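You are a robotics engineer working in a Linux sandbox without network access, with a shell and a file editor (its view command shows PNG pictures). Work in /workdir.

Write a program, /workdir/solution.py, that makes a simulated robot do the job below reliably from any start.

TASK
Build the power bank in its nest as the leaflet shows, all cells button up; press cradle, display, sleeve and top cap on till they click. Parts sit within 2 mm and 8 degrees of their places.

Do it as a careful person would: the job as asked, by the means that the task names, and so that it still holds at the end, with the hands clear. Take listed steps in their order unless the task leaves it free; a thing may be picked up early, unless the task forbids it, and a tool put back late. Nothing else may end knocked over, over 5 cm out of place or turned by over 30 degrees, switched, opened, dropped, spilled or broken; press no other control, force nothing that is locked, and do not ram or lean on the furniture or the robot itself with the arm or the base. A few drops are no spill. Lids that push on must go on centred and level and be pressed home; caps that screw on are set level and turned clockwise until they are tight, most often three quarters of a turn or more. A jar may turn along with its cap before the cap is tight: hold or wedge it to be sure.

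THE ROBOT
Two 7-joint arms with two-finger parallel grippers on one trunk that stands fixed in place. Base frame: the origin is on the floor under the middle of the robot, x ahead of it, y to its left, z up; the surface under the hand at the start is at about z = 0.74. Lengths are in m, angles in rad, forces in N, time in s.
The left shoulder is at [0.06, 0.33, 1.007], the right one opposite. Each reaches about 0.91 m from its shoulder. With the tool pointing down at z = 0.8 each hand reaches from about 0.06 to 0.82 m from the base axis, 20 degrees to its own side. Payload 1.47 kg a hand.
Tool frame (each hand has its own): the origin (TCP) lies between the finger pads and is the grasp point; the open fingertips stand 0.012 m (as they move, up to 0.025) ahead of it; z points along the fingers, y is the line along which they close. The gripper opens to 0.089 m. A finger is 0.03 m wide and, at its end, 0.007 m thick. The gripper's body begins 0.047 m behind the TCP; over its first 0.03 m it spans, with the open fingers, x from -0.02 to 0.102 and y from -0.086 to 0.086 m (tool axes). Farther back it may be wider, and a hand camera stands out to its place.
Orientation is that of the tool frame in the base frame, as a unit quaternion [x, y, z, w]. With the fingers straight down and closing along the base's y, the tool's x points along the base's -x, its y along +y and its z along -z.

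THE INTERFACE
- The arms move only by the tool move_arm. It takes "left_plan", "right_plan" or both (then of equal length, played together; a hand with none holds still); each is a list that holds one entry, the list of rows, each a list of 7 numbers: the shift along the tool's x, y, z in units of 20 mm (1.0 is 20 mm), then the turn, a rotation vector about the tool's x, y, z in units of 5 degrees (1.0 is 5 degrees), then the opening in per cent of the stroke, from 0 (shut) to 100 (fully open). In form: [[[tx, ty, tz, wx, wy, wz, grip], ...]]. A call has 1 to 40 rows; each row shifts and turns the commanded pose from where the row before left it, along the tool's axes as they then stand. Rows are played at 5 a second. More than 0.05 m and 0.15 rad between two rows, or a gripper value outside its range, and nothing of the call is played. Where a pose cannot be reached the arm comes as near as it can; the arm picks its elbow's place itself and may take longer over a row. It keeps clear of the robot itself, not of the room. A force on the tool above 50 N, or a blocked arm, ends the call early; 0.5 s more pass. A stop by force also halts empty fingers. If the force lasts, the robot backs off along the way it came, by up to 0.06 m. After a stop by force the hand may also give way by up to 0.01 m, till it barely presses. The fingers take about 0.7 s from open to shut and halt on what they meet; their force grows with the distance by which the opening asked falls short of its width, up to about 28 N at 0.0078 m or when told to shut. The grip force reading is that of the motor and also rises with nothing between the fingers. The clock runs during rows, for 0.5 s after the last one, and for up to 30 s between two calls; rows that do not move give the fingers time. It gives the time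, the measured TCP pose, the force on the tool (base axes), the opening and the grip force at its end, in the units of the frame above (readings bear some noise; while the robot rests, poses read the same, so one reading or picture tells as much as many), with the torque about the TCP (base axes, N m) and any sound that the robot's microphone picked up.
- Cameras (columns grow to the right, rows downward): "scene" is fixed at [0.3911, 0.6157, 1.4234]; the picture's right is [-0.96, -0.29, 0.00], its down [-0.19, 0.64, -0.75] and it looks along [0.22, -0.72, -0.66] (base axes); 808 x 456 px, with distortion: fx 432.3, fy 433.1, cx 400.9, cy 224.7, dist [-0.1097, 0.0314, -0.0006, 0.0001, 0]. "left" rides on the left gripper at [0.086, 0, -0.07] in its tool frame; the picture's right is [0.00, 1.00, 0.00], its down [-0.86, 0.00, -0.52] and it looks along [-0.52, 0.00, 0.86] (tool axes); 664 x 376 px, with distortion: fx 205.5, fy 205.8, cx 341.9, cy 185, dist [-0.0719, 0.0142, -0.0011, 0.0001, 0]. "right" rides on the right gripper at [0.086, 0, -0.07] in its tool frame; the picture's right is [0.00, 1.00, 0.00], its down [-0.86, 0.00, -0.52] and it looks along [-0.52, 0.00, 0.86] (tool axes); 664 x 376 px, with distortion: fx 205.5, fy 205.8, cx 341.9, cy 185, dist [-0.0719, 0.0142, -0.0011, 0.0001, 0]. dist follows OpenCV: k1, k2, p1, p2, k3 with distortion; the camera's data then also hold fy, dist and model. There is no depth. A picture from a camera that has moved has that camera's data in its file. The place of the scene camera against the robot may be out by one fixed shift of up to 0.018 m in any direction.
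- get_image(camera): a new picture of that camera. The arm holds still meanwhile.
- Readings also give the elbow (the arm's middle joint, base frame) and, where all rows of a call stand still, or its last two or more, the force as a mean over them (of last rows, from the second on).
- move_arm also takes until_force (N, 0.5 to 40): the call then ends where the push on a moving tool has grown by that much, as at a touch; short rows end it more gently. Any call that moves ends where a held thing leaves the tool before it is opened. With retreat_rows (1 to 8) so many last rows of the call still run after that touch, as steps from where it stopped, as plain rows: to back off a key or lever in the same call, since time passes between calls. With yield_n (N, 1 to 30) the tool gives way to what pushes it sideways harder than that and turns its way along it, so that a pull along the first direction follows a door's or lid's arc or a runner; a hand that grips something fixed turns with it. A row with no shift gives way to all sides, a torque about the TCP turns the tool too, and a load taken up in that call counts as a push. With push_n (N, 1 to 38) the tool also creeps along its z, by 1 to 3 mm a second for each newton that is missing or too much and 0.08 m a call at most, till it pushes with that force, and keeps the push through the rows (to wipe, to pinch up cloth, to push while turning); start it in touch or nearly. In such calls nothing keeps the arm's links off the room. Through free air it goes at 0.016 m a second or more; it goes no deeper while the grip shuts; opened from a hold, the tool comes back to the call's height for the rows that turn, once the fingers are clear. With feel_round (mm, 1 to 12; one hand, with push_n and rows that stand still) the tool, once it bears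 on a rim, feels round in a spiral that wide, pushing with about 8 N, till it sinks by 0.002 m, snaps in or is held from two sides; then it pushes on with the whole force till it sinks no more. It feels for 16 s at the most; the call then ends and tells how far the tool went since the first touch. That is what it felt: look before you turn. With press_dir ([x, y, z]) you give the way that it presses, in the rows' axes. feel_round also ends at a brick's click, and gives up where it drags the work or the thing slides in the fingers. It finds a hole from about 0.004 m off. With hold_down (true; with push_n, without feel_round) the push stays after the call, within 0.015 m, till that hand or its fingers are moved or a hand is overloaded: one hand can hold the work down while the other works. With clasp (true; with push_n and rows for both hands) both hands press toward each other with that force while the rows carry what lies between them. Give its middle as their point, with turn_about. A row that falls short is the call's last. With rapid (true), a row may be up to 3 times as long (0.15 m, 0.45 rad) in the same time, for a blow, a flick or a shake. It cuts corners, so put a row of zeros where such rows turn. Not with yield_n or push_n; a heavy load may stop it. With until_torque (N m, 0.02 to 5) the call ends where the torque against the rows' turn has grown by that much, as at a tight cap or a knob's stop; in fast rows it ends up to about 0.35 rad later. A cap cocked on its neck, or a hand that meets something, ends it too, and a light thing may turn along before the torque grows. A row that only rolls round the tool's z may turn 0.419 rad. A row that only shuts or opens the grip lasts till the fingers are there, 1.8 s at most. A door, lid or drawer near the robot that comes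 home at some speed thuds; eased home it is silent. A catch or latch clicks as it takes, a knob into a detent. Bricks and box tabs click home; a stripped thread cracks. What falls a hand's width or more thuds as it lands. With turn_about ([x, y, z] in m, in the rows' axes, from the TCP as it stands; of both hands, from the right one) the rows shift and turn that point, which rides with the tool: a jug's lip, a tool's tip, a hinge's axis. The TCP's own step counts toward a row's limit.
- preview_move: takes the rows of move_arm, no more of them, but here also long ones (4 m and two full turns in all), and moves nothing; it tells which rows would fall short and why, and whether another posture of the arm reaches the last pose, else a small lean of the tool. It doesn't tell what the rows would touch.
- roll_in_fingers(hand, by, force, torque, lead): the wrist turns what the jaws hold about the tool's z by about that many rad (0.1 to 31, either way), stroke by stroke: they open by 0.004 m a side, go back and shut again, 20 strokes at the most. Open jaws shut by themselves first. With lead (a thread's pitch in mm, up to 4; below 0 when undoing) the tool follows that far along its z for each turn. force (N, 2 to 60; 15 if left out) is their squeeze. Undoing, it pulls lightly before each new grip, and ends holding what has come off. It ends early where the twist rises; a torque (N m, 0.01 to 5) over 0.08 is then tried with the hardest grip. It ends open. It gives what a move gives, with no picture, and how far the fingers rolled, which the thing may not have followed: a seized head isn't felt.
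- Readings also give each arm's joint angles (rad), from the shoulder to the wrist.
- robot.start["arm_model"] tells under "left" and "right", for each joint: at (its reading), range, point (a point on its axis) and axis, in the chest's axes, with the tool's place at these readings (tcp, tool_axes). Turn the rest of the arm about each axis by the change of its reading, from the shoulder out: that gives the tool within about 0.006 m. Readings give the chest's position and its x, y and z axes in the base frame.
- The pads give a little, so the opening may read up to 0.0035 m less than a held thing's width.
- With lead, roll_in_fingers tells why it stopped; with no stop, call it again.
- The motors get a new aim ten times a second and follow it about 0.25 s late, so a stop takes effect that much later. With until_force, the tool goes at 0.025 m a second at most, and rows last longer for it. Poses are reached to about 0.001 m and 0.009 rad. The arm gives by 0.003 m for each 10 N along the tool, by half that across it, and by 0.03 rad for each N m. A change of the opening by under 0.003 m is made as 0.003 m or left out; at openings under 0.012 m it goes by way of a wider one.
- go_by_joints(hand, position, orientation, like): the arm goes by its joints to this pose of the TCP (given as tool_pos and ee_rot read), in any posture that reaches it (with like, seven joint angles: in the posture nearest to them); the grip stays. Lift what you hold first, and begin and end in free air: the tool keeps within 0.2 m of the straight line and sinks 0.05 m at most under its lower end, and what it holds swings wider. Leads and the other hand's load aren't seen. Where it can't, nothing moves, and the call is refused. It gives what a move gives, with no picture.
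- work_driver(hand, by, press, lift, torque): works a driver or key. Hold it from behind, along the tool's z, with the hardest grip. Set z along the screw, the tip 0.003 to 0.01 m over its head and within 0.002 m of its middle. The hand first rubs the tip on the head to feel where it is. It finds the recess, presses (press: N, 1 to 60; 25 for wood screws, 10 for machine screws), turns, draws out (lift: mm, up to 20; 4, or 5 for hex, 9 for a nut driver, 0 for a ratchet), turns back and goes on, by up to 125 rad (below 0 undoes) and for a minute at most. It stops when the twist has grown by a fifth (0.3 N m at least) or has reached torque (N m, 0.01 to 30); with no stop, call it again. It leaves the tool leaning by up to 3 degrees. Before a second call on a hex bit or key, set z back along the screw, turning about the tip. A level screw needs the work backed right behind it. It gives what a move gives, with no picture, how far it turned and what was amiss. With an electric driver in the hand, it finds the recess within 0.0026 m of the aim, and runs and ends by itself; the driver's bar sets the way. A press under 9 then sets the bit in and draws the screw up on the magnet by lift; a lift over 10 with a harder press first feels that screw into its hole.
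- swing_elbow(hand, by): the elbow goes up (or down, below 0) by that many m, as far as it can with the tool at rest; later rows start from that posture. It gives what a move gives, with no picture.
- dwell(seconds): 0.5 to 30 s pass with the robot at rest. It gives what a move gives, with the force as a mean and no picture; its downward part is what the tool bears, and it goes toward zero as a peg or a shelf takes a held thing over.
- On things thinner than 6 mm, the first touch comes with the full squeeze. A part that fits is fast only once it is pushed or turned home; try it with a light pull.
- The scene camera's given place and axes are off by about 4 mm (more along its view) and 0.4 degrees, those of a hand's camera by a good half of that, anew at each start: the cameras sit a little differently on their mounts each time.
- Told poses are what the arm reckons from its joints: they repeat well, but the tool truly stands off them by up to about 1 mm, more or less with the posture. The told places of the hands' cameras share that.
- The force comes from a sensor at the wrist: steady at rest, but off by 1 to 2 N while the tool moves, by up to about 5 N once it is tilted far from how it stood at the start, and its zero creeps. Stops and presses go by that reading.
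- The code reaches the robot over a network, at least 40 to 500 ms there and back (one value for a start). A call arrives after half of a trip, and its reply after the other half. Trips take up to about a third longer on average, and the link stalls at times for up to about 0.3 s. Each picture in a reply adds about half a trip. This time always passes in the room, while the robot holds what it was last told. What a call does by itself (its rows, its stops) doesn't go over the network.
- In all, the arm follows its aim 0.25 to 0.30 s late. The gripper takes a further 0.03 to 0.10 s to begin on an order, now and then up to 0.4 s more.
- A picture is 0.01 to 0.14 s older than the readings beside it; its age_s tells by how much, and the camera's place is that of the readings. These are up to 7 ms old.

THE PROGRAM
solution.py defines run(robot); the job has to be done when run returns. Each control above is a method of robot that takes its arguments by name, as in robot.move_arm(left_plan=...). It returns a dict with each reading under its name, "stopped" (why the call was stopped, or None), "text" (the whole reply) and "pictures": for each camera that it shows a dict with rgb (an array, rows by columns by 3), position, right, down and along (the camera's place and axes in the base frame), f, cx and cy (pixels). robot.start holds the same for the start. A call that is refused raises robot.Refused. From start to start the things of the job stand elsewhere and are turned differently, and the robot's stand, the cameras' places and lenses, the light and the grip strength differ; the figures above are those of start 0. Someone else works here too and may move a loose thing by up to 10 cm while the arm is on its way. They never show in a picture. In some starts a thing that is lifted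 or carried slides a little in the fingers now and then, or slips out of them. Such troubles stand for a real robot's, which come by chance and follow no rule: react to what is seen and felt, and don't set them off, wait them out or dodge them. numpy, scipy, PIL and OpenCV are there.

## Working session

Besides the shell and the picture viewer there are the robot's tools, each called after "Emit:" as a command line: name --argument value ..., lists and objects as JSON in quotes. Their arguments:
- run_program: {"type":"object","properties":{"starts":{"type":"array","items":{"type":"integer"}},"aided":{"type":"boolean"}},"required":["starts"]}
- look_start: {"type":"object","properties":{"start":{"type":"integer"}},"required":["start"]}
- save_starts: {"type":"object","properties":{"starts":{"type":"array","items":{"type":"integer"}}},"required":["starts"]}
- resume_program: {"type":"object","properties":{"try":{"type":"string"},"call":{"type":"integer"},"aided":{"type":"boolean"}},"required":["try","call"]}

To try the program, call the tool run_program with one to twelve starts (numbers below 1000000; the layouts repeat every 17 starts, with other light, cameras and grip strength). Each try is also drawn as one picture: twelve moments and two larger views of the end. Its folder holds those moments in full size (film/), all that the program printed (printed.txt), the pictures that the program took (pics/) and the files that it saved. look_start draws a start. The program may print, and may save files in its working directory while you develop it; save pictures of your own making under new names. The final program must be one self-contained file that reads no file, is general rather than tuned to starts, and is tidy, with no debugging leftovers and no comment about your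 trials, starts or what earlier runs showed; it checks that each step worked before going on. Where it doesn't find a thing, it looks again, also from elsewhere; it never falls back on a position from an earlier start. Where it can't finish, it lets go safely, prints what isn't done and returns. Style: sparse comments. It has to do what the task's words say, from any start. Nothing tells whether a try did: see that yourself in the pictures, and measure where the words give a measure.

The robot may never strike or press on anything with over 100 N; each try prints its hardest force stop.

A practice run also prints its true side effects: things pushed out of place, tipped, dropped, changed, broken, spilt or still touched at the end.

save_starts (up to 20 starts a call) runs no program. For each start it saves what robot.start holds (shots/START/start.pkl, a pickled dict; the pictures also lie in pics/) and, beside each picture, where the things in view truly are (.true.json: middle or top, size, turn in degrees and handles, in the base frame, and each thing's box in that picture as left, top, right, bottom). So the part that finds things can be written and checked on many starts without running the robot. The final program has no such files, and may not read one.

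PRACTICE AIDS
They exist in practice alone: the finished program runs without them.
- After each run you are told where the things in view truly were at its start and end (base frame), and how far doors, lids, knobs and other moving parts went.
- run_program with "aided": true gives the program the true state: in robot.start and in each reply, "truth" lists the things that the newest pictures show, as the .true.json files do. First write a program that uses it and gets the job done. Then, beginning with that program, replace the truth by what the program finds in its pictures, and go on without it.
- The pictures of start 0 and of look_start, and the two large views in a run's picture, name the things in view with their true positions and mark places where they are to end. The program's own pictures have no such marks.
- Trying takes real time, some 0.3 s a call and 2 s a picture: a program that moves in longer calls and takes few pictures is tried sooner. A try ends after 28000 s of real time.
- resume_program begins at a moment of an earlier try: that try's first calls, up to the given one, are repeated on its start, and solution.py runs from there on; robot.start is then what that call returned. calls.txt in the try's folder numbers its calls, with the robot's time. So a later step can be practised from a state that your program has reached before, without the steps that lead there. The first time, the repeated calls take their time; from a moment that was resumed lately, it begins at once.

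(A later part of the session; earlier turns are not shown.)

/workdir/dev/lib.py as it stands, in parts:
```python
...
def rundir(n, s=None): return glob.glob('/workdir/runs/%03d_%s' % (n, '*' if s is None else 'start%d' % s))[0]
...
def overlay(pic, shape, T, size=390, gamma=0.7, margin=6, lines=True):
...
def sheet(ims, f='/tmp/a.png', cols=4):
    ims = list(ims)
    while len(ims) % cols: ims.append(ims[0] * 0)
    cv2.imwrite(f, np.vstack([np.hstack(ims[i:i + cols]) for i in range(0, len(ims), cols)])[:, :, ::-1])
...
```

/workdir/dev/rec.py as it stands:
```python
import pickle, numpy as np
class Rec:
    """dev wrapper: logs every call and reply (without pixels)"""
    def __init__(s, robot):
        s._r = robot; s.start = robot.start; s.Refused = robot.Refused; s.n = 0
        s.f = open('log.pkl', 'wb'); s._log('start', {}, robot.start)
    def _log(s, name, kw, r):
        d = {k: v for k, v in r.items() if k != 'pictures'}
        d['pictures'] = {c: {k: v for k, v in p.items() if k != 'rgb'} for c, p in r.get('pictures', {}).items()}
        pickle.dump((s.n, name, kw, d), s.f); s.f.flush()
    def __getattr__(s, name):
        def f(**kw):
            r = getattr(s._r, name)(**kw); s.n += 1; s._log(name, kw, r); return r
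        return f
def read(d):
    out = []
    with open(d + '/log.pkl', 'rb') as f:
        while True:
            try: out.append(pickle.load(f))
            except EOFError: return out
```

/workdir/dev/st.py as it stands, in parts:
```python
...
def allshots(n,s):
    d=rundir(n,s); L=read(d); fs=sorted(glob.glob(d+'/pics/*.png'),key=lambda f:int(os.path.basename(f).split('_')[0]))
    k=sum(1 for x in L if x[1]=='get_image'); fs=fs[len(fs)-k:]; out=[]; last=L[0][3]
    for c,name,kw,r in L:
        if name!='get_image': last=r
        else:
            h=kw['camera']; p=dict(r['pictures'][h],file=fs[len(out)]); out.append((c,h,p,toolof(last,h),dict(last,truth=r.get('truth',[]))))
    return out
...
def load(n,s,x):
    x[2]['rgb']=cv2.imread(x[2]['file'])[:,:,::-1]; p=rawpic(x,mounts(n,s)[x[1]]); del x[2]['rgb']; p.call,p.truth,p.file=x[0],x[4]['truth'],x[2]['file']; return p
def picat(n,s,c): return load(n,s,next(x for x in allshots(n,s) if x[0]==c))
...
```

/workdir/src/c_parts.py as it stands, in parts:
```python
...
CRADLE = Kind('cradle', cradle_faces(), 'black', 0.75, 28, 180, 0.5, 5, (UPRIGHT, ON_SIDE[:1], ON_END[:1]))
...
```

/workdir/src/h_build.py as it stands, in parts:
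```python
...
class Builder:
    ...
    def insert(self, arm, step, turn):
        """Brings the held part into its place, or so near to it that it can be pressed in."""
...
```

```bash
cd /workdir; cat src/f_find.py
```

```text
# ---------------------------------------------------------------- finding things

GRID = 2 * MM
AREA = np.dstack(np.meshgrid(np.arange(0.2, 0.88, GRID), np.arange(-0.56, 0.56, GRID)))
RAYS = np.dstack([*np.meshgrid(np.arange(-450, 450), np.arange(-250, 250)), np.full((500, 900), 200)]) / 800


def ramp(value, zero, one):
    return np.clip((value - zero) / (one - zero), 0, 1)


def tones(colours):
    """How much each pixel looks like the named materials; the colours are balanced on the green mat."""
    total = colours.clip(0).sum(-1) + 0.03
    r, g, b = np.moveaxis((colours.clip(0) + 0.01) / total[..., None], -1, 0)
    glow, grey = np.log(total), ramp(np.maximum(np.maximum(r, g), b), 0.48, 0.41)
    return dict(mat=ramp(g, 0.45, 0.5), teal=ramp((b - r) / g, 0.34, 0.42) * ramp(g - b, 0.05, 0.12),
                red=ramp(r - g, 0.2, 0.4) * ramp(b, 0.27, 0.22), warm=ramp(r - b, 0.08, 0.2) * ramp(g - b, 0.02, 0.07),
                pink=ramp(r - g, 0.08, 0.16) * ramp(b - g, -0.02, 0.02), blue=ramp(b, 0.42, 0.5), grey=grey,
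                pale=grey * ramp(glow, 0.6, 1.2), dark=grey * ramp(glow, 0.6, 0.1),
                black=ramp(g, 0.5, 0.44) * ramp(glow, -0.8, -1.4), dim=ramp(glow, -0.4, -0.8), glow=glow, green=4 * g)


class Thing:
    def __init__(self, kind, T):
        self.kind, self.T, self.lost, self.stuck, self.score = kind, T, False, 0, 0.0

    @property
    def middle(self):
        return apply(self.T, self.kind.shape.middle)

    @property
    def top(self):
        return np.r_[self.middle[:2], apply(self.T, self.kind.shape.corners)[:, 2].max()]

    def turn_over(self):
        self.T = self.kind.turned(self.T, spin('y', 180))

    def take_after(self, poses):
        """A thing that looks the same on its head is taken to have kept the end up that it had in the first pose."""
        if self.kind in (CRADLE, BUTTON, SLEEVE) and self.T[:3, 2] @ (UP / 2 + sum(T[:3, 2] for T in poses[:1])) < 0:
            self.turn_over()


@functools.cache
def dots(kind):
    """Points spread over a kind's faces."""
    points = []
    for a, b, c, d in kind.shape.quads:
        u, v = (np.linspace(0, 1, min(int(norm(side) / (1.5 * MM)) + 2, 90)) for side in (b - a, d - a))
        u, v = u[:, None, None], v[:, None]
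        points.append(((1 - v) * (a + u * (b - a)) + v * (d + u * (c - d))).reshape(-1, 3))
    points = np.concatenate(points)
    points = points[np.argsort(-np.abs(points - kind.shape.middle).sum(1))]
    return points[np.unique(np.round(points / (3.5 * MM)), axis=0, return_index=True)[1]]


def dots_of(things):
    return np.concatenate([np.zeros((0, 3))] + [apply(thing.T, dots(thing.kind)) for thing in things])


def quads_of(things):
    return np.concatenate([np.zeros((0, 4, 3))] + [apply(thing.T, thing.kind.shape.quads) for thing in things])


def merged(things, T):
    """The things as one shape at T."""
    return Shape([(corners, thing.kind.name + shade) for thing in things for corners, (_, shade)
                  in zip(apply(inv(T) @ thing.T, thing.kind.shape.quads) / MM, thing.kind.shape.faces)])


def balanced(picture):
    light = blur(picture.light, 0.7)
    green = (light[..., 1] > 2 * light[..., 0]) & (light[..., 1] > 1.3 * light[..., 2])
    if green.mean() > 0.04:
        return light * np.float32([0.137, 0.55, 0.31]) / np.median(light[green], 0)
    return light * 0.8 / np.median(light[:len(light) // 2], (0, 1))


class View:
    """What a picture shows apart from the hand and the things that are known already."""

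    def __init__(self, picture, known):
        self.picture, self.colours = picture, balanced(picture)
        self.near = self.draw(np.concatenate([picture.hand, quads_of(known)]))

    def draw(self, quads):
        near = rasterize(apply(inv(self.picture.frame), quads), 200, 450, 250, 900, 500)[1]
        return cv2.dilate(near.astype(np.float32), np.ones((5, 5)))

    def locate(self, rays):
        """Where points of the camera's frame lie among the RAYS, and how well they are seen."""
        depth = np.maximum(rays[..., 2], 1e-3)
        spots = (rays[..., :2] / depth[..., None] * 200 + (450, 250)).astype(np.float32)
        free = cv2.remap(self.near, spots, None, cv2.INTER_NEAREST) * (depth + 3 * MM) < 1
        return spots, (free * (0.25 ** 2 / np.einsum('...i,...i', rays, rays)) ** 3).astype(np.float32)

    def at(self, points):
        """Tones at these points, and how well they are seen."""
        rays = apply(inv(self.picture.frame), points)
        colours, inside = self.picture.sample(rays, self.colours)
        return tones(colours), inside * self.locate(rays)[1]


def nearest(views, thing):
    """The pictures that show a thing best."""
    worth = [view.at(apply(thing.T, thing.kind.shape.corners)[None])[1].mean() for view in views]
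    return [views[i].picture for i in np.argsort(worth)[::-1][:3] if worth[i] > 0.05 * max(worth)]


class Traces:
    """Where the views have a kind's colour and differ from the first pictures: from -1 for no to 1 for yes."""

    def __init__(self, bench, kind, views):
        def without(things, others):
            return [t for t in things
                    if not any(o.kind is t.kind and norm(o.middle - t.middle) < 5 * MM for o in others)]

        self.bench, self.kind, self.maps = bench, kind, {}
        gone, come = quads_of(without(bench.at_first, bench.things)), quads_of(without(bench.things, bench.at_first))
        mat = np.array([flat(*(bench.mat + [[0.005], [-0.005]]).T.flat, bench.table + MAT, '')[0][0]])
        for view, earlier in itertools.product(views, bench.first_pictures):
            step = inv(earlier.frame) @ view.picture.frame
            if norm(offsets(step)) < 8:
                now, inside = view.picture.sample(RAYS, view.colours)
                then, tone = earlier.sample(apply(step, RAYS), balanced(earlier))[0], tones(now)
                ratio = np.log((now.clip(0) + 0.03) / (then.clip(0) + 0.03))
                shadow = blur(ratio.mean(2, keepdims=True).clip(-1, 0), 3)
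                change = np.linalg.norm(np.where(view.near[..., None], 2 * (ratio - shadow), ratio) @ VIVID, axis=2)
                bared = 0.4 + 0.6 * (view.draw(mat) > 0) * (view.near == 0)
                unknown = grow(view.draw(gone) > 0, 3) | (earlier is view.picture)
                change = np.where(view.draw(come), 0.45, np.where(unknown, bared, ramp(change, 0.3, 0.7)))
                colour = (tone[kind.tone] + tone['grey'] * (kind.tone in ('pale', 'dark'))
                          + tone['dim'] * (kind is SLEEVE))
                self.maps[view] = (inside * (2 * change * np.minimum(colour, 1) - 1)).astype(np.float32)
        face = np.array([(1, a, b) for a in (-0.75, -0.25, 0.25, 0.75) for b in (-0.75, -0.25, 0.25, 0.75)])
        box = np.concatenate([np.roll(side * face, axis, 1) for axis in range(3) for side in (-1, 1)])
        self.box, self.patches = box * kind.size / 2, np.trunc(box) * kind.size.prod() / kind.size / 32

    def cover(self, middles, turns):
        """How much of the outlines of the kind's box at these poses lies on traces, and how much beside them."""
        points = (middles[:, None] + self.box @ turns.transpose(0, 2, 1)).astype(np.float32)
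        yes = no = np.full(len(middles), 1e-9)
        for view in sorted(self.maps, key=lambda view: norm(view.picture.frame[:3, 3] - middles[0]))[:4]:
            spots, weight = view.locate(apply(inv(view.picture.frame), points))
            weight = weight ** 0.25
            area = np.abs(unit(middles[0] - view.picture.frame[:3, 3]) @ turns @ self.patches.T)
            seen = area * weight * cv2.remap(self.maps[view], spots, None, cv2.INTER_LINEAR)
            yes, no = yes + seen.clip(0).sum(1), no - seen.clip(None, 0).sum(1)
        return yes, no

    def seeds(self):
        size, slices = self.kind.size, []
        heights = self.bench.ground(AREA[::2, ::2]) + size.min() / 2 + np.reshape((0, 0.02, 0.05, 0.085), (4, 1, 1))
        for z in heights:
            trace, total = 0, 0.3
            for view, image in self.maps.items():
                spots, weight = view.locate(apply(inv(view.picture.frame), np.dstack([AREA[::2, ::2], z])))
                seen = cv2.remap(image, spots, None, cv2.INTER_LINEAR)
                trace, total = trace + weight ** 0.25 * seen.clip(0), total + weight ** 0.25 * np.abs(seen)
            share = (trace / total) ** 2
            slices.append(blur(share, np.median(size) / 6 / GRID) - 0.9 * blur(share, size.max() / 3 / GRID))
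        for spot in peaks(np.max(slices, 0).clip(0) ** 0.5, 5, 0.3 * size.max() + 0.004):
            yield np.r_[AREA[::2, ::2][spot], heights[(np.argmax(slices, 0)[spot], *spot)]]

    def guesses(self):
        """Breeds poses that cover the traces, one brood for each side that may be up."""
        random, size = np.random.default_rng(0), self.kind.size
        known = dots_of(self.bench.things + self.bench.stands)
        for seed in self.seeds() if self.maps else ():
            floor, broods = self.bench.ground(seed[:2], margin=-0.03), []
            under = np.linalg.norm(known[:, :2] - seed[:2], axis=1) < size.max() / 2
            perch = known[under, 2].max(initial=floor + 2 * MM)
            for rest in (UPRIGHT, ON_SIDE, ON_END)[:3 if self.kind.period else 2]:
                turns = Rotation.from_rotvec(np.outer(random.uniform(0, 7, 1200), UP)).as_matrix() @ rest[0][:3, :3]
                middles = seed + random.normal(0, size.max() / 6, (1200, 3)) * (1, 1, 0.5)
                for spread in (1, 1, 1, 0.7, 0.7, 0.5, 0.5, 0.3, 0):
                    depth = np.abs(turns[:, 2]) @ size / 2
                    middles[:, 2] = np.clip(middles[:, 2] - depth, floor - 2 * MM, perch) + depth
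                    yes, no = self.cover(middles, turns)
                    worth = yes * (1 - 0.1 * np.arccos(np.abs(turns[:, 2]).max(1) - 1e-9)) - 0.6 * no
                    best = np.repeat(np.argsort(-worth)[:50], 12)
                    noise = random.normal(0, spread, (600, 6)) * (np.arange(600) % 12 > 0)[:, None]
                    middles = middles[best] + noise[:, :3] * size.max() / 25
                    turns = Rotation.from_rotvec(0.13 * noise[:, 3:]).as_matrix() @ turns[best]
                broods.append((worth.max(), pose(middles[0], turns[0])))
            yield [T @ flip @ pose(-self.kind.shape.middle) for worth, T in broods for flip in UPRIGHT + HALF_TURNS
                   if all(worth >= other - 0.4 * abs(other) for other, _ in broods)]

    def share(self, T):
        yes, no = self.cover(apply(T, [self.kind.shape.middle]), T[None, :3, :3])
        return yes[0] / (yes[0] + no[0])


def slice_through(views, z):
    """Tones and edge directions on a surface of height z, averaged over the views."""
    sums, total = {}, 0.003
    for view in views:
        seen, weight = view.at(np.dstack([AREA, np.broadcast_to(z, AREA.shape[:2])]))
        weight = cv2.erode(weight, np.ones((3, 3)))
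        slopes = [cv2.Sobel(seen[name], -1, 1, 0) + 1j * cv2.Sobel(seen[name], -1, 0, 1) for name in ('glow', 'green')]
        edge = sum(s * s for s in slopes) / (sum(np.abs(s) ** 2 for s in slopes) + 0.1)
        for name, value in dict(seen, cos=edge.real, sin=edge.imag).items():
            sums[name] = sums.get(name, 0) + value * weight
        total = total + weight
    return {name: (value / total).astype(np.float32) for name, value in sums.items()}


def peaks(score, count, spacing):
    score = score.copy()
    for _ in range(count):
        row, column = np.unravel_index(score.argmax(), score.shape)
        if score[row, column] < 0.15:
            return
        yield row, column
        cv2.circle(score, (int(column), int(row)), int(spacing / GRID), 0, -1)


def outline_scores(layers, kind, size):
    """For each spot, how well an oblong of that size and the kind's tone suits, and at which turn."""
    n = int(norm(size[:2]) / 2 / GRID) + 5
    spots = (np.arange(-n, n + 1) + 1j * np.arange(-n, n + 1)[:, None]) * GRID
    best, turn = np.zeros(layers['glow'].shape, np.float32), np.zeros(layers['glow'].shape)
    padded = [fft.next_fast_len(side + 2 * n, True) for side in best.shape]
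    spectra = {name: fft.rfft2(layers.get(name, layers[kind.tone]), padded) for name in ('tone', 'cos', 'sin')}

    def mean(weights, **factors):
        product = sum(spectra[name] * fft.rfft2((factor * weights / weights.sum()).astype(np.float32), padded)
                      for name, factor in factors.items())
        return fft.irfft2(product, padded)[n:n + best.shape[0], n:n + best.shape[1]]

    for yaw in np.arange(0, 180, 5 if n > 15 else 15):
        local, facing = spots * np.exp(-1j * np.radians(yaw)), np.exp(2j * np.radians(yaw))
        x, y = np.abs(local.real) - size[0] / 2, np.abs(local.imag) - size[1] / 2
        out = np.maximum(x, y)
        inside, outside = mean(out < -GRID / 2, tone=1), mean((out > GRID) & (out < 4 * GRID), tone=1)
        edges = np.minimum(*(mean(np.exp(-(out / GRID) ** 2) * (s * x > s * y),
                                  cos=s * facing.real, sin=s * facing.imag) for s in (-1, 1)))
        score = np.minimum(inside / kind.share, 1) ** 2 * (edges + 0.5 * (inside - outside))
        turn[score > best] = yaw
        best = np.maximum(best, score)
    return best, turn


class Bench:
    """The table with its mat, the leaflet and everything that has been found on it."""

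    def __init__(self, pictures):
        self.table, self.things, self.stands, self.decoys, self.failed = 0.74, [], [], [], []
        self.first_pictures, self.at_first = pictures, []
        views = [View(picture, []) for picture in pictures]
        green = slice_through(views, self.table + MAT)['mat'] > 0.5
        outlines, _ = cv2.findContours(cv2.morphologyEx(green.astype(np.uint8), cv2.MORPH_CLOSE, np.ones((5, 5))),
                                       cv2.RETR_EXTERNAL, cv2.CHAIN_APPROX_NONE)
        rim = AREA[0, 0] + max(outlines, key=cv2.contourArea)[:, 0] * GRID
        middle = (rim.min(0) + rim.max(0)) / 2
        self.mat = np.array([[self.commonest(rim[side * (rim[:, i] - middle[i]) > 0, i]) for i in (0, 1)]
                             for side in (-1, 1)])
        self.leaflet = self.find_leaflet(slice_through(views, self.table))

    @staticmethod
    def commonest(values):
        return values[np.argmax((np.abs(values - values[:, None]) < GRID / 2).sum(1))]

    def find_leaflet(self, layers):
        """The leaflet's foot is the long step from dull to bright behind the mat."""
        glow, green = layers['glow'], layers['mat']
        step = (np.roll(glow, -1, 1) - np.roll(glow, 1, 1)).clip(-0.4, 0.4) * (1 - np.roll(green, 2, 1))
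        step[np.abs(AREA[..., 0] - self.mat[1, 0] - 0.03) > 0.05] = 0
        best = (-1, None)
        for yaw in np.arange(-10, 10.1, 0.5):
            line = np.zeros((211, 41), np.float32)
            line[np.arange(211), np.round(20 - (np.arange(211) - 105) * np.tan(np.radians(yaw))).astype(int)] = 1
            score = cv2.filter2D(step, -1, line, borderType=cv2.BORDER_CONSTANT)
            if score.max() > best[0]:
                best = score.max(), shift(*AREA.reshape(-1, 2)[score.argmax()], self.table) @ spin('z', yaw)
        return Thing(LEAFLET, best[1])

    def ground(self, xy, soft=1e-6, margin=0.0):
        inside = np.minimum(xy - self.mat[0], self.mat[1] - xy).min(-1) + margin
        return self.table + MAT * ramp(inside, -soft, soft)

    def grounded(self, kind, T):
        """T made level and put on the ground, or on a stand."""
        middle = apply(T, kind.shape.middle)
        level = levelled(pose(middle, T[:3, :3]), 60) @ pose(-kind.shape.middle)
        gap = apply(level, kind.shape.corners)[:, 2].min() - self.ground(middle[:2])
        near = not self.stands or any(norm((stand.middle - middle)[:2]) < 0.03 for stand in self.stands)
        return raised(level, STAND * (kind in STANDS and near and gap > STAND / 2) - gap)

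    def settled(self, kind, T):
        level = self.grounded(kind, T)
        change = offsets(inv(T) @ level)
        return level if norm(change[:3]) < 3.7 and norm(change[3:]) < 2.5 else T

    def lies_flat(self, kind, T):
        even = np.ptp(self.ground(apply(T, kind.shape.corners)[:, :2], 2 * MM)) == 0
        return even and norm(offsets(inv(T) @ self.grounded(kind, T))) < 0.8

    def unrest(self, kind, T):
        """How unlikely it is that a thing lies like this: sunk into something, or with nothing to bear it."""
        points, middle = apply(T, dots(kind)), apply(T, kind.shape.middle)
        gaps = points[:, 2] - self.ground(points[:, :2], 3 * MM)
        others = dots_of(self.around(middle))
        touching = cKDTree(others).query(points, distance_upper_bound=4.5 * MM)[0] < 1
        core = (kind.size / 2 - 2.6 * MM) * (1 if kind.period else (0.75, 0.75, 1)) * (kind in (CELL, DISPLAY, BUTTON))
        pierced = (np.abs(apply(inv(T), others) - kind.shape.middle) < core).all(1).any()
        feet = (points - middle)[(gaps < 3 * MM) | touching, :2]
        overhang = -(feet @ np.transpose(circle(0, 0, 1))).max(0, initial=-1).min()
        return ramp(-gaps.min(), 2 * MM, 6 * MM) + ramp(overhang, 0, 6 * MM) + 2 * pierced

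    def novelty(self, thing, pictures):
        """The share of the edges round a thing that it explains and the other things do not."""
        others = [other for other in self.around(thing.middle) if other is not thing]
        shapes, left = (merged(others + [thing], thing.T), merged(others, thing.T)), np.ones(2)
        for picture in pictures:
            window = Window(picture, thing.kind.shape, thing.T)
            window.valid &= grow(window.draw(quads_of([thing]), 1)[1] > window.draw(quads_of(others), 1)[1], 4)
            both, bare = (window.compare(shape, thing.T) or dict(left=0, whole=0) for shape in shapes)
            left += both['left'], bare['left'] + both['whole'] - bare['whole']
        return 1 - left[0] / left[1]

    def ceiling(self, carried):
        """The height above which the way is free."""
        tops = [thing.top[2] for thing in self.things if thing is not carried and not thing.lost]
        return max(tops + [self.table + MAT + CELL.size[2]]) + 0.02

    def has_room_for(self, tool):
        """Whether the hand keeps to the table's width."""
        return np.abs(gripper_corners(tool, STROKE / 2)[:, 1] - self.mat[:, 1].mean()).max() < 0.52

    def all(self, kind):
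        return [thing for thing in self.things if thing.kind is kind]

    def around(self, point):
        return [other for other in self.things + self.stands if norm(other.middle - point) < 0.18] + [self.leaflet]

    def missing(self):
        return [kind for kind in KINDS if len(self.all(kind)) < kind.count]

    def outline_guesses(self, kind, rests, views):
        size = np.abs(rests[0][:3, :3]) @ kind.size
        ground = self.ground(AREA, max(size[:2]) / 2)
        layers = slice_through(views, ground + (kind.level if rests is UPRIGHT else size[2]))
        score, turn = outline_scores(layers, kind, size)
        turns = (0, 90) if kind is SLEEVE and rests is not UPRIGHT else (0, 180) if kind.period == 360 else (0,)
        for spot in peaks(score, 5, min(size[:2]) / 2 + 0.008):
            middle = shift(*AREA[spot], ground[spot] + size[2] / 2)
            yield (score[spot] * (1 if rests is kind.rests[0] else 0.85),
                   [middle @ spin('z', turn[spot] + yaw) @ rest @ pose(-kind.shape.middle)
                    for yaw in turns for rest in rests])

    def cell_guesses(self, views):
        """Teal spots near the ground, each with the rod through it that is teal in all views; then pale tops."""
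        ground = self.ground(AREA, 0.005)
        score = blur(slice_through(views, ground + 0.012)['teal'] ** 2
                     + 0.5 * slice_through(views, ground + 0.04)['teal'] ** 2, 2.5)
        turns = np.array([spin('z', yaw) @ spin('y', tilt) for tilt in range(0, 91, 15)
                          for yaw in (range(0, 360, 15) if tilt else [0])])
        probes = [(x, y, z) for z in (-26, -13, 0, 13, 26) for x, y in circle(0, 0, 4.5, 4)]
        probes = np.array(probes + [(x, y, 32) for x, y in circle(0, 0, 4.5, 4)]) * MM
        shifts = np.array(list(itertools.product(range(-30, 31, 3), range(-30, 31, 3), [0]))) * MM
        axes = turns[:, :3, 2]
        for spot in peaks(score, 4, 0.014):
            foot = np.r_[AREA[spot], ground[spot]]
            middles = foot + shifts[:, None] + np.outer(0.0325 * axes[:, 2] + 0.009 * np.hypot(*axes[:, :2].T), UP)
            aside = np.linalg.norm(np.cross(middles - foot - 0.012 * UP, axes), axis=2)
            near = aside < 0.007 + 0.007 * axes[:, 2] ** 50
            middles, chosen = middles[near], turns[np.nonzero(near)[1]]
            seen = [view.at(middles[:, None] + probes @ chosen[:, :3, :3].transpose(0, 2, 1)) for view in views]
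            teal, pale = (sum(tone[name] * w ** 0.3 for tone, w in seen) / (sum(w ** 0.3 for _, w in seen) + 0.1)
                          for name in ('teal', 'pale'))
            stance, teal = np.digitize(chosen[:, 2, 2], (0.01, 0.99)), teal[:, :-4].mean(1)
            worth = teal * (1 + 0.7 * pale[:, -4:].mean(1) * (stance == 2))
            best = [i for i in (np.argmax(worth * (stance == k)) for k in range(3)) if worth[i] > worth.max() - 0.2]
            yield teal.max(), [pose(middles[i]) @ chosen[i] @ flip @ pose(-CELL.shape.middle)
                               for i in best for flip in UPRIGHT + FLIPPED]
        tops = slice_through(views, ground + CELL.size[2])['pale']
        for spot in peaks(blur(tops, 1.5) - 1.5 * blur(tops, 6), 2, 0.014):
            yield 0.4, [shift(*AREA[spot], ground[spot])]

    def guesses(self, kind, views, rests):
        return self.cell_guesses(views) if kind is CELL else self.outline_guesses(kind, rests, views)

    def views(self, pictures):
        return [View(picture, self.things + self.stands + [self.leaflet]) for picture in pictures]

    def examine(self, kind, poses, views, tumbled=False):
        """The best fit from these poses in the nearest views; a thing that has tumbled is tried in other ways too."""
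        pictures = nearest(views, Thing(kind, poses[0]))
        zooms, cover = (0.5, 1.0) if kind.size.max() > 0.05 else (1.0,), quads_of(self.things)

        def attempt(T, pictures, zooms, rounds, free=tumbled):
            leeway = (5, 5, 5, 15, 15, 15) if free else (5, 5, 4, 8, 8, 8)
            if not free and self.lies_flat(kind, T):
                leeway = (5, 5, 5 if kind in STANDS and not self.stands else 0.3 if tumbled else 1, 0.5, 0.5, 8)
            match = fit(kind.shape, T, pictures, leeway, zooms, cover, rounds)
            match.T, match.score = kind.unrolled(match.T), match.score * min(1, match.contrast / kind.contrast)
            if tumbled and rounds > 4:
                match.score = min(match.score, (match.score + 2 * self.novelty(Thing(kind, match.T), pictures)) / 2.5)
                match.score -= 0.02 * free + 0.15 * self.unrest(kind, match.T)
            return match

        def sift(poses):
            if len(poses) > 4:
                rough = sorted((attempt(T, pictures[:2], zooms[:1], 4) for T in poses), key=lambda match: -match.score)
                poses = [match.T for match in rough[:3]]
            return [attempt(T, pictures, zooms, 8) for T in poses]

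        best, random = Match(kind.shape, poses[0], []), np.random.default_rng(len(views))
        if not tumbled:
            return best_of(sift(poses))
        while True:
            matches = sift(poses)
            matches.append(attempt(self.grounded(kind, best_of(matches).T), pictures, zooms, 8, free=False))
            before, best = best, best_of([best, *matches])
            if best.score < before.score + 0.02:
                return best
            scatter = np.repeat([kind.size.max() / 40, 0.2], 3)
            turns = [twist(random.normal(0, scatter)) for _ in range(8)] + HALF_TURNS + ON_SIDE + ON_END
            poses = [kind.turned(best.T, turn) for turn in turns]

    def is_taken(self, thing):
        return any(norm(other.middle - thing.middle) < 0.008 for other in self.all(thing.kind))

    def follow(self, nest, pictures):
        """Moves all things along with the nest if the mat under them has slid."""
        others = [thing for thing in self.things if thing is not nest]
        match = fit(NEST.shape, nest.T, nearest(self.views(pictures), nest), (5, 5, 0, 0, 0, 2), cover=quads_of(others))
        log('  follow', round(float(match.score), 2), offsets(inv(nest.T) @ match.T), quiet=norm((match.T - nest.T)[:2, 3]) < 1.5 * MM)
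        if match.score > NEST.good / 2 and norm((match.T - nest.T)[:2, 3]) > 2 * MM:
            correction = match.T @ inv(nest.T)
            for thing in self.things + self.stands:
                thing.T = correction @ thing.T

    def confirm(self, thing, views):
        """Adds a thing if it is seen where it is thought to lie."""
        kind, pictures = thing.kind, nearest(views, thing)
        match = fit(kind.shape, thing.T, pictures, (2, 2, 1, 1, 1, 3), cover=quads_of(self.things))
        seen = Thing(kind, match.T)
        log('  confirm', kind.name, round(float(match.score), 2), round(self.novelty(seen, pictures), 2), offsets(inv(thing.T) @ match.T), quiet=True)
        if (match.score > kind.good - 0.08 and norm(seen.middle - thing.middle) < 4 * MM and not match.reversed
                and self.novelty(seen, pictures) > kind.good / 2):
            self.things.append(thing)

    def search(self, kind, pictures):
        """Adds the things of this kind that lie as they usually do."""
        while kind in self.missing():
            views, best = self.views(pictures), (0, None)
            for hint, poses in self.guesses(kind, views, kind.rests[0]):
                if 0.9 * hint < best[0]:
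                    continue
                match = self.examine(kind, poses, views)
                thing = Thing(kind, self.settled(kind, match.T))
                log('  found', kind.name, round(float(hint), 2), round(float(match.score), 2), thing.middle / MM, round(tilt_of(thing.T)), quiet=True)
                if match.score > kind.good and hint * match.score > best[0] and not self.is_taken(thing):
                    best = hint * match.score, thing
                    if kind.count > 1 and match.score > 0.55:
                        break
            if not best[1]:
                return
            self.things.append(best[1])

    def likeliest(self, kind, pictures, hunches):
        """Where a missing thing of this kind seems to be, however it lies."""
        views, best = self.views(pictures), (0.1, None)
        traces = Traces(self, kind, views)
        guesses = [*traces.guesses(), *(poses for rests in kind.rests for _, poses in self.guesses(kind, views, rests))]
        guesses = [(max(map(traces.share, poses)), poses) for poses in guesses]
        guesses += [(max(traces.share(T), 0.7), [T]) for T in hunches if self.unrest(kind, T) < 1]
        for share, poses in sorted(guesses, key=lambda guess: -guess[0]):
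            weight = min(1, 0.3 + share)
            if share < 0.25 or best[0] > weight * (kind.good + 0.2):
                break
            if best[1] and best[0] > kind.good and norm(Thing(kind, poses[0]).middle - best[1].middle) < 3 * MM:
                continue
            match = self.examine(kind, poses, views, tumbled=True)
            thing = Thing(kind, match.T)
            doubt = 0.2 * sum(d.kind is kind and norm(d.middle - thing.middle) < 0.012 for d in self.decoys)
            log('  likely', kind.name, round(float(share), 2), round(float(match.score), 2), thing.middle / MM, round(tilt_of(thing.T)), len(poses), quiet=True)
            if weight * (match.score - doubt) > best[0] and not self.is_taken(thing):
                best = weight * (match.score - doubt), thing
        return best[1]
```

```bash
cd /workdir; cat dev/st.py; cat dev/lib.py; cat dev/hdr.py; cat dev/mk.sh; ls runs/056_start138 runs/056_start138/pics | head -30
```

```text
import sys; sys.path.insert(0,'/workdir/dev')
from slips import *
class A:
    def __init__(s,h): s.hand=h; s.side=1 if h=='left' else -1; s.chain=Chain(pickle.load(open('/workdir/shots/0/start.pkl','rb')),h); s.load=None
arms=[A('left'),A('right')]
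def state(n,s,i):
    d=pickle.load(open(rundir(n,s)+'/state%d.pkl'%i,'rb')); b=Bench.__new__(Bench); b.failed=[]; vars(b).update(d['bench']); b.leaflet=Thing(LEAFLET,b.leaflet)
    def thing(x):
        t=Thing(KN[x['kind']],x['T']); vars(t).update(dict(x,kind=t.kind)); return t
    b.things,b.decoys=[thing(x) for x in b.things],[thing(x) for x in b.decoys]
    b.at_first=[thing(x) for x in getattr(b,'at_first',[])]
    b.stands=[Thing(STANDS[KN[x[0]]],x[1]) for x in b.stands if isinstance(x,tuple)]
    B=Builder.__new__(Builder); B.arms,B.bench,B.stack,B.parked=arms,b,[b.things[k] for k in d['stack']],set(); B.nest,=b.all(NEST); B.handled=None
    for a,x in zip(arms,d['arms']): vars(a).update({k:v for k,v in x.items() if k!='chain'})
    return B
def desc(t): return '%s %s yaw %.0f tilt %.0f'%(t.kind.name,(t.middle/MM).round(1),yaw_of(t.T),tilt_of(t.T))
@functools.cache
def allshots(n,s):
    d=rundir(n,s); L=read(d); fs=sorted(glob.glob(d+'/pics/*.png'),key=lambda f:int(os.path.basename(f).split('_')[0]))
    k=sum(1 for x in L if x[1]=='get_image'); fs=fs[len(fs)-k:]; out=[]; last=L[0][3]
    for c,name,kw,r in L:
        if name!='get_image': last=r
        else:
            h=kw['camera']; p=dict(r['pictures'][h],file=fs[len(out)]); out.append((c,h,p,toolof(last,h),dict(last,truth=r.get('truth',[]))))
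    return out
@functools.cache
def mounts(n,s):
    M={}
    for l in open(rundir(n,s)+'/quiet.txt'):
        if 'calibrate' in l: M[l.split()[3]]=twist(np.array(l[l.index('[')+1:l.index(']')].split(),float)*UNITS)@CAMERA
    return M
def load(n,s,x):
    x[2]['rgb']=cv2.imread(x[2]['file'])[:,:,::-1]; p=rawpic(x,mounts(n,s)[x[1]]); del x[2]['rgb']; p.call,p.truth,p.file=x[0],x[4]['truth'],x[2]['file']; return p
def picat(n,s,c): return load(n,s,next(x for x in allshots(n,s) if x[0]==c))
def surveys(n,s):
    """lists of the calls of the first-round surveys"""
    c=[x[0] for x in allshots(n,s) if any(norm((x[3][0,3]-a,abs(x[3][1,3])-b))<.012 for a,b,_ in OUTLOOKS[0]) and x[3][2,3]>.91]
    return [c[i:i+8] for i in range(0,len(c)-7,8)]
def truthof(ps):
    out=[]
    for p in ps:
        out+=[t for t in p.truth if not any(u['name']==t['name'] and norm(np.subtract(u['centre'],t['centre']))<.008 for u in out)]
    return out
import glob, json, sys, time, pickle, os
os.environ.setdefault('OPENBLAS_NUM_THREADS', '1')
for _f in sorted(glob.glob('/workdir/src/*.py')): exec(compile(open(_f).read(), _f, 'exec'))
def log(*a, quiet=False):
    if not quiet or os.environ.get('V'): print(*a)
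np.set_printoptions(precision=3, suppress=True, linewidth=220)
cv2.setNumThreads(1)
from rec import read
def told(p):
    U, _, Vt = np.linalg.svd(np.array([p['right'], p['down'], p['along']]).T)
    return pose(p['position'], U @ Vt)
def rundir(n, s=None): return glob.glob('/workdir/runs/%03d_%s' % (n, '*' if s is None else 'start%d' % s))[0]
def shots(n, s=None):
    """[(call, hand, data, tool pose, reply)] of a logged run"""
    d = rundir(n, s); L = read(d); fs = [f for f in sorted(glob.glob(d + '/pics/*.png'), key=lambda f: int(os.path.basename(f).split('_')[0]))]
    k = sum(1 for x in L if x[1] == 'get_image'); fs = fs[len(fs) - k:]
    out = []; last = L[0][3]
    for c, name, kw, r in L:
        if 'left_tool_pos' in r: last = r
        if name == 'get_image':
            h = kw['camera']; p = dict(r['pictures'][h]); p['file'] = fs[len(out)]; p['rgb'] = cv2.imread(p['file'])[:, :, ::-1]
            out.append((c, h, p, pose(last[h + '_tool_pos'], Rotation.from_quat(last[h + '_ee_rot']).as_matrix()) if h != 'scene' else None, last))
    return out
def six(T): return np.r_[T[:3, 3] * 1e3, np.degrees(rotvec(T))].round(2)
def overlay(pic, shape, T, size=390, gamma=0.7, margin=6, lines=True):
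    w = Window(pic, shape, T, 1.0, margin); z = size / max(w.width, w.height)
    w = Window(pic, shape, T, z, int(margin * z))
    im = (255 * (w.image.clip(0, 255) / 255) ** (gamma / GAMMA)).astype(np.uint8)
    idx, _ = rasterize(apply(w.view @ T, shape.quads), w.focal, w.cx - .5, w.cy - .5, w.width, w.height)
    g = np.r_[shape.group, -1][idx]; e = np.zeros(g.shape, bool); e[:, :-1] |= g[:, 1:] != g[:, :-1]; e[:-1] |= g[1:] != g[:-1]
    if lines: im[e] = 0.4 * im[e] + 0.6 * np.array([255, 0, 255])
    out = np.zeros((size, size, 3), np.uint8); im = im[:size, :size]; out[:im.shape[0], :im.shape[1]] = im
    return out
def sheet(ims, f='/tmp/a.png', cols=4):
    ims = list(ims)
    while len(ims) % cols: ims.append(ims[0] * 0)
    cv2.imwrite(f, np.vstack([np.hstack(ims[i:i + cols]) for i in range(0, len(ims), cols)])[:, :, ::-1])
def tune(fn, obs, names, iters=6, leeway=(3, 3, 3, 3, 3, 3), fixed={}):
    """fit the dimensions of fn jointly with one pose per picture"""
    import inspect
    P = {k: v.default for k, v in inspect.signature(fn).parameters.items()}; P.update(fixed)
    obs = [[p, T, T] for p, T in obs]
    for it in range(iters):
        sh = Shape(fn(**P)); n = len(sh.shades)
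        alts = [[Shape(fn(**{**P, k: P[k] + s * 0.2})) for s in (-1, 1)] for k in names]
        H = np.eye(len(names)) * 3.0; g = np.zeros(len(names)); sc = []
        for o in obs:
            m = fit(sh, o[1], [o[0]], leeway, zooms=(0.5, 1.0) if it == 0 else (1.0,)); o[1] = T = m.T; sc.append(m.score)
            w = Window(o[0], sh, T); r = w.compare(sh, T, False)
            share = w.coverage(w.render(sh, T)[0], n + 2); body = share[..., :n].sum(2) > .5
            around = (w.valid & ~grow(body, 2)).astype(np.float32)[..., None] + 1e-4
            ground = blur(w.image * around, 2.) / blur(around, 2.); used = w.valid & grow(body, 5); gate = used[..., None].astype(np.float32)
            gain = ((blur(w.image.mean(2), 1.5)[used, None].clip(0) + 1.5) / 255) ** (1 / GAMMA - 1) / GAMMA
            def res(s, T):
                a = blur(w.coverage(w.render(s, T)[0], n + 2), .6); d = (w.image - a[..., :n] @ (255 * (r['colours'] / 255) ** GAMMA) - a[..., n:n + 1] * ground) * gate
                return ((blur(d, .6) - .85 * blur(d, 2.5))[used] * gain).ravel()
            r0 = res(sh, T); wt = 1 / (1 + r0 ** 2 / (9 * np.median(r0 ** 2) + 30))
            J = [(res(b, T) - res(a, T)) / 0.4 for a, b in alts]
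            for i in range(6):
                d = np.eye(6)[i] * (0.2e-3 if i < 3 else np.radians(.4))
                J.append((res(sh, T @ twist(d)) - res(sh, T @ twist(-d))) / (0.4 if i < 3 else .8))
            J = np.array(J).T; v = 4 * (wt * r0 ** 2).mean(); A = J.T @ (J * wt[:, None]) / v; b = J.T @ (wt * r0) / v; k = len(names)
            Ai = np.linalg.inv(A[k:, k:] + np.diag(1 / np.maximum(leeway, 1e-4) ** 2))
            H += A[:k, :k] - A[:k, k:] @ Ai @ A[k:, :k]; g += b[:k] - A[:k, k:] @ Ai @ b[k:]
        d = (-1.3 * np.linalg.solve(H, g)).clip(-.7, .7)
        for k, x in zip(names, d): P[k] = round(float(P[k] + x), 3)
    print(fn.__name__, 'score', np.round(sc, 2), 'last step', np.abs(d).max().round(2), '\n  ', ', '.join('%s=%.2f(%.2f)' % (k, P[k], s) for k, s in zip(names, np.sqrt(np.diag(np.linalg.inv(H))))))
    return Shape(fn(**P)), obs
def zoomed(im, size=390, gm=.6):
    z = size / max(im.shape[:2]); im = (255 * (cv2.resize(np.ascontiguousarray(im).astype(np.uint8), None, fx=z, fy=z, interpolation=cv2.INTER_CUBIC) / 255.) ** gm).astype(np.uint8)[:size, :size]
    o = np.zeros((size, size, 3), np.uint8); o[:im.shape[0], :im.shape[1]] = im; return o
os.system('rm -f /tmp/a.png')
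U6 = np.repeat([1e-3, np.pi / 180], 3)
def rawpic(s, mount=CAMERA):
    C = told(s[2]); tool = pose(s[3][:3, 3], C[:3, :3] @ CAMERA[:3, :3].T)
    return Picture(s[2], tool, mount, s[4][s[1] + '_opening'])
def log6(T): return np.r_[T[:3, 3], rotvec(T)]
def fingercal(ss):
    out = []
    for s in ss:
        p = rawpic(s); p.hand = apply(p.tool, Shape(linkage_faces(p.opening)).quads)
        m = fit(Shape(finger_faces(p.opening)), p.tool, [p], (4, 4, 4, .02, .02, .2)); out.append(log6(inv(m.T) @ p.tool))
    return twist(np.median(out, 0)) @ CAMERA
def survey(st):
    """calibrated survey pictures and all truth items of a recorded start"""
    n = 6 if st < 9 else 7; S = shots(n, st); f = '/tmp/mount%d.pkl' % st
    if not os.path.exists(f): pickle.dump({h: fingercal([s for s in S if s[1] == h][:4:3]) for h in ('left', 'right')}, open(f, 'wb'))
    M = pickle.load(open(f, 'rb')); truth = []
    for c, name, kw, r in read(rundir(n, st)):
        for t in r.get('truth', []):
            if not any(u['name'] == t['name'] and norm(np.subtract(u['centre'], t['centre'])) < 0.008 for u in truth): truth.append(t)
    return [rawpic(s, M[h]) for h in M for s in [s for s in S if s[1] == h][:4]], truth


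import sys, os, pickle, time, traceback
np.set_printoptions(precision=2, suppress=True, linewidth=250)
cv2.setNumThreads(1)
DEV = {}
class Rec:
    def __init__(s, robot):
        s._r = robot; s.start = robot.start; s.Refused = robot.Refused; s.n = 0; s.t = 0
        s.f = open('log.pkl', 'wb'); s._log('start', {}, robot.start)
    def _log(s, name, kw, r):
        d = {k: v for k, v in r.items() if k != 'pictures'}; s.t = r.get('t', s.t)
        d['pictures'] = {c: {k: v for k, v in p.items() if k != 'rgb'} for c, p in r.get('pictures', {}).items()}
        pickle.dump((s.n, name, kw, d), s.f); s.f.flush()
        for l in r.get('text', '').split('\n'):
            if 'heard' in l and name != 'start': log('   >>>', l)
    def __getattr__(s, name):
        def f(**kw):
            try: r = getattr(s._r, name)(**kw)
            except s.Refused as e: log('   >>> REFUSED', name, e); raise
            s.n += 1; s._log(name, kw, r); return r
        return f
def log(*a, quiet=False):
    with open('quiet.txt' if quiet else 'dev.txt', 'a') as f: print('%4d %5.0f' % (DEV['r'].n, DEV['r'].t), *a, file=f)
    if a[0] == 'TROUBLE':
        DEV['troubles'] = DEV.get('troubles', 0) + 1
        if DEV['troubles'] >= DEV.get('max', 99): raise RuntimeError('enough')
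def _save(b):
    ts = b.bench.things; d = lambda t: dict(vars(t), kind=t.kind.name)
    if not os.path.exists('first.pkl'): pickle.dump([dict(vars(p), light=np.round(255 * (p.light / 255) ** (1 / GAMMA)).astype(np.uint8)) for p in b.bench.first_pictures], open('first.pkl', 'wb'))
    pickle.dump(dict(call=DEV['r'].n, bench={k: v.T if k == 'leaflet' else [] if k == 'first_pictures' else [d(t) for t in v] if k in ('things', 'decoys', 'at_first') else [(next(q.name for q in STANDS if STANDS[q] is t.kind), t.T) for t in v] if k == 'stands' else v for k, v in vars(b.bench).items()}, stack=[ts.index(t) for t in b.stack],
        arms=[dict(bias=a.bias, mount=a.mount, aim=a.aim, jaws=a.jaws, chain=vars(a.chain)) for a in b.arms], parked=[a in b.parked for a in b.arms]), open('state%d.pkl' % DEV['r'].n, 'wb'))
    log('== STEP', len(b.stack) - 1, STEPS[len(b.stack) - 1].kind.name, 'cpu', round(time.process_time()))
log.save = _save
log.trace = lambda: log(traceback.format_exc())
def restore(b, f):
    s = pickle.load(open(f, 'rb')); K = {k.name: k for k in (*KINDS, BASE)}
    def thing(d):
        t = Thing(K[d['kind']], d['T']); vars(t).update(dict(d, kind=t.kind)); return t
    b.bench = Bench.__new__(Bench); b.bench.failed = []; vars(b.bench).update(s['bench']); b.bench.leaflet = Thing(LEAFLET, b.bench.leaflet)
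    b.bench.things, b.bench.decoys = [thing(d) for d in b.bench.things], [thing(d) for d in b.bench.decoys]
    b.bench.stands = [Thing(STANDS[K[x[0]]], x[1]) for x in b.bench.stands if isinstance(x, tuple)]
    folder = os.path.dirname(f); b.bench.first_pictures = []
    first = min((int(x[5:-4]), x) for x in os.listdir(folder) if x.startswith('state'))[1]
    b.bench.at_first = [thing(d) for d in s['bench'].get('at_first') or pickle.load(open(folder + '/' + first, 'rb'))['bench']['things']]
    for d in pickle.load(open(folder + '/first.pkl', 'rb')):
        p = Picture.__new__(Picture); vars(p).update(dict(d, light=255 * (d['light'].astype(np.float32) / 255) ** GAMMA)); b.bench.first_pictures.append(p)
    b.stack = [b.bench.things[i] for i in s['stack']]; b.nest, = b.bench.all(NEST)
    for a, d, p in zip(b.arms, s['arms'], s['parked']):
        a.rebase(d['bias']); a.mount, a.aim, a.jaws = d['mount'], d['aim'], d['jaws']; vars(a.chain).update(d['chain'])
        if p: b.parked.add(a)
    DEV['r'].n = s['call']
_observe, _init, _run = Builder.observe, Builder.__init__, run
def observe(self, thing, pictures, *a, **k):
    m = _observe(self, thing, pictures, *a, **k); fr = sys._getframe(1)
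    while fr.f_code.co_name.startswith('<'): fr = fr.f_back
    with open('obs.pkl', 'ab') as f: pickle.dump(dict(call=DEV['r'].n, kind=thing.kind.name, T0=thing.T, T=m.T, score=m.score, who=fr.f_code.co_name, mounts={a.hand: a.mount for a in self.arms}, others=[(t.kind.name, t.T) for t in self.bench.things if t is not thing]), f)
    return m
def init(self, robot):
    _init(self, robot)
    files = ['/workdir/runs/%s/state%s.pkl' % tuple(s.split(':')) for s in STATE]
    if STATE: restore(self, min(files, key=lambda f: sum(norm(a.T - d['aim']) for a, d in zip(self.arms, pickle.load(open(f, 'rb'))['arms']))))
Builder.observe, Builder.__init__ = observe, init
def run(robot):
    if 'arm_model' not in robot.start: robot.start['arm_model'] = pickle.load(open('/workdir/shots/0/start.pkl', 'rb'))['arm_model']
    DEV['r'] = Rec.__new__(Rec); DEV['r'].__init__(robot)
    _run(DEV['r'])
    log('END cpu', round(time.process_time()))
#!/bin/bash
# mk.sh ["run_startS:call ..."] [extra.py]
cd /workdir; cat src/*.py dev/hdr.py > solution.py
echo "STATE = '${1:-}'.split()" >> solution.py
[ -n "$2" ] && cat $2 >> solution.py
python3 -c "import solution" && rm -rf __pycache__
runs/056_start138:
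calls.txt
dev.txt
film
film.png
first.pkl
log.pkl
obs.pkl
pics
printed.txt
quiet.txt
solution.py
state110.pkl
state142.pkl
state157.pkl
state224.pkl
state312.pkl
state368.pkl
state376.pkl
state427.pkl
state44.pkl
state516.pkl
state604.pkl
state692.pkl

runs/056_start138/pics:
000_left.json
000_left.png
000_right.json
000_right.png
```

```bash
cd /workdir; cat > /tmp/c1.py <<'E'
import sys; sys.path.insert(0,'/workdir/dev')
from st import *
def obs(n,s):
    f=open(rundir(n,s)+'/obs.pkl','rb'); o=[]
    while True:
        try: o.append(pickle.load(f))
        except EOFError: return o
O=obs(56,138); S=allshots(56,138)
ims=[]
for c in (160,162,176,227,229,315,317,434):
    o=[x for x in O if x['call']==c and x['kind']=='cradle'][0]
    p=picat(56,138,c)
    ims.append(overlay(p,CRADLE.shape,o['T'],size=480,gamma=0.45,lines=False))
    print(c,[ (t['name'],t.get('turn'),t.get('tilt')) for t in p.truth if 'cradle' in t['name']])
sheet(ims,cols=4)
E
python3 /tmp/c1.py
```

```text
160 [('cell cradle', None, 0)]
162 [('cell cradle', None, 0)]
176 [('cell cradle', None, 90)]
227 [('cell cradle', None, 180)]
229 [('cell cradle', None, 180)]
315 [('cell cradle', None, 180)]
317 [('cell cradle', None, 180)]
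434 [('cell cradle', None, 169)]
```

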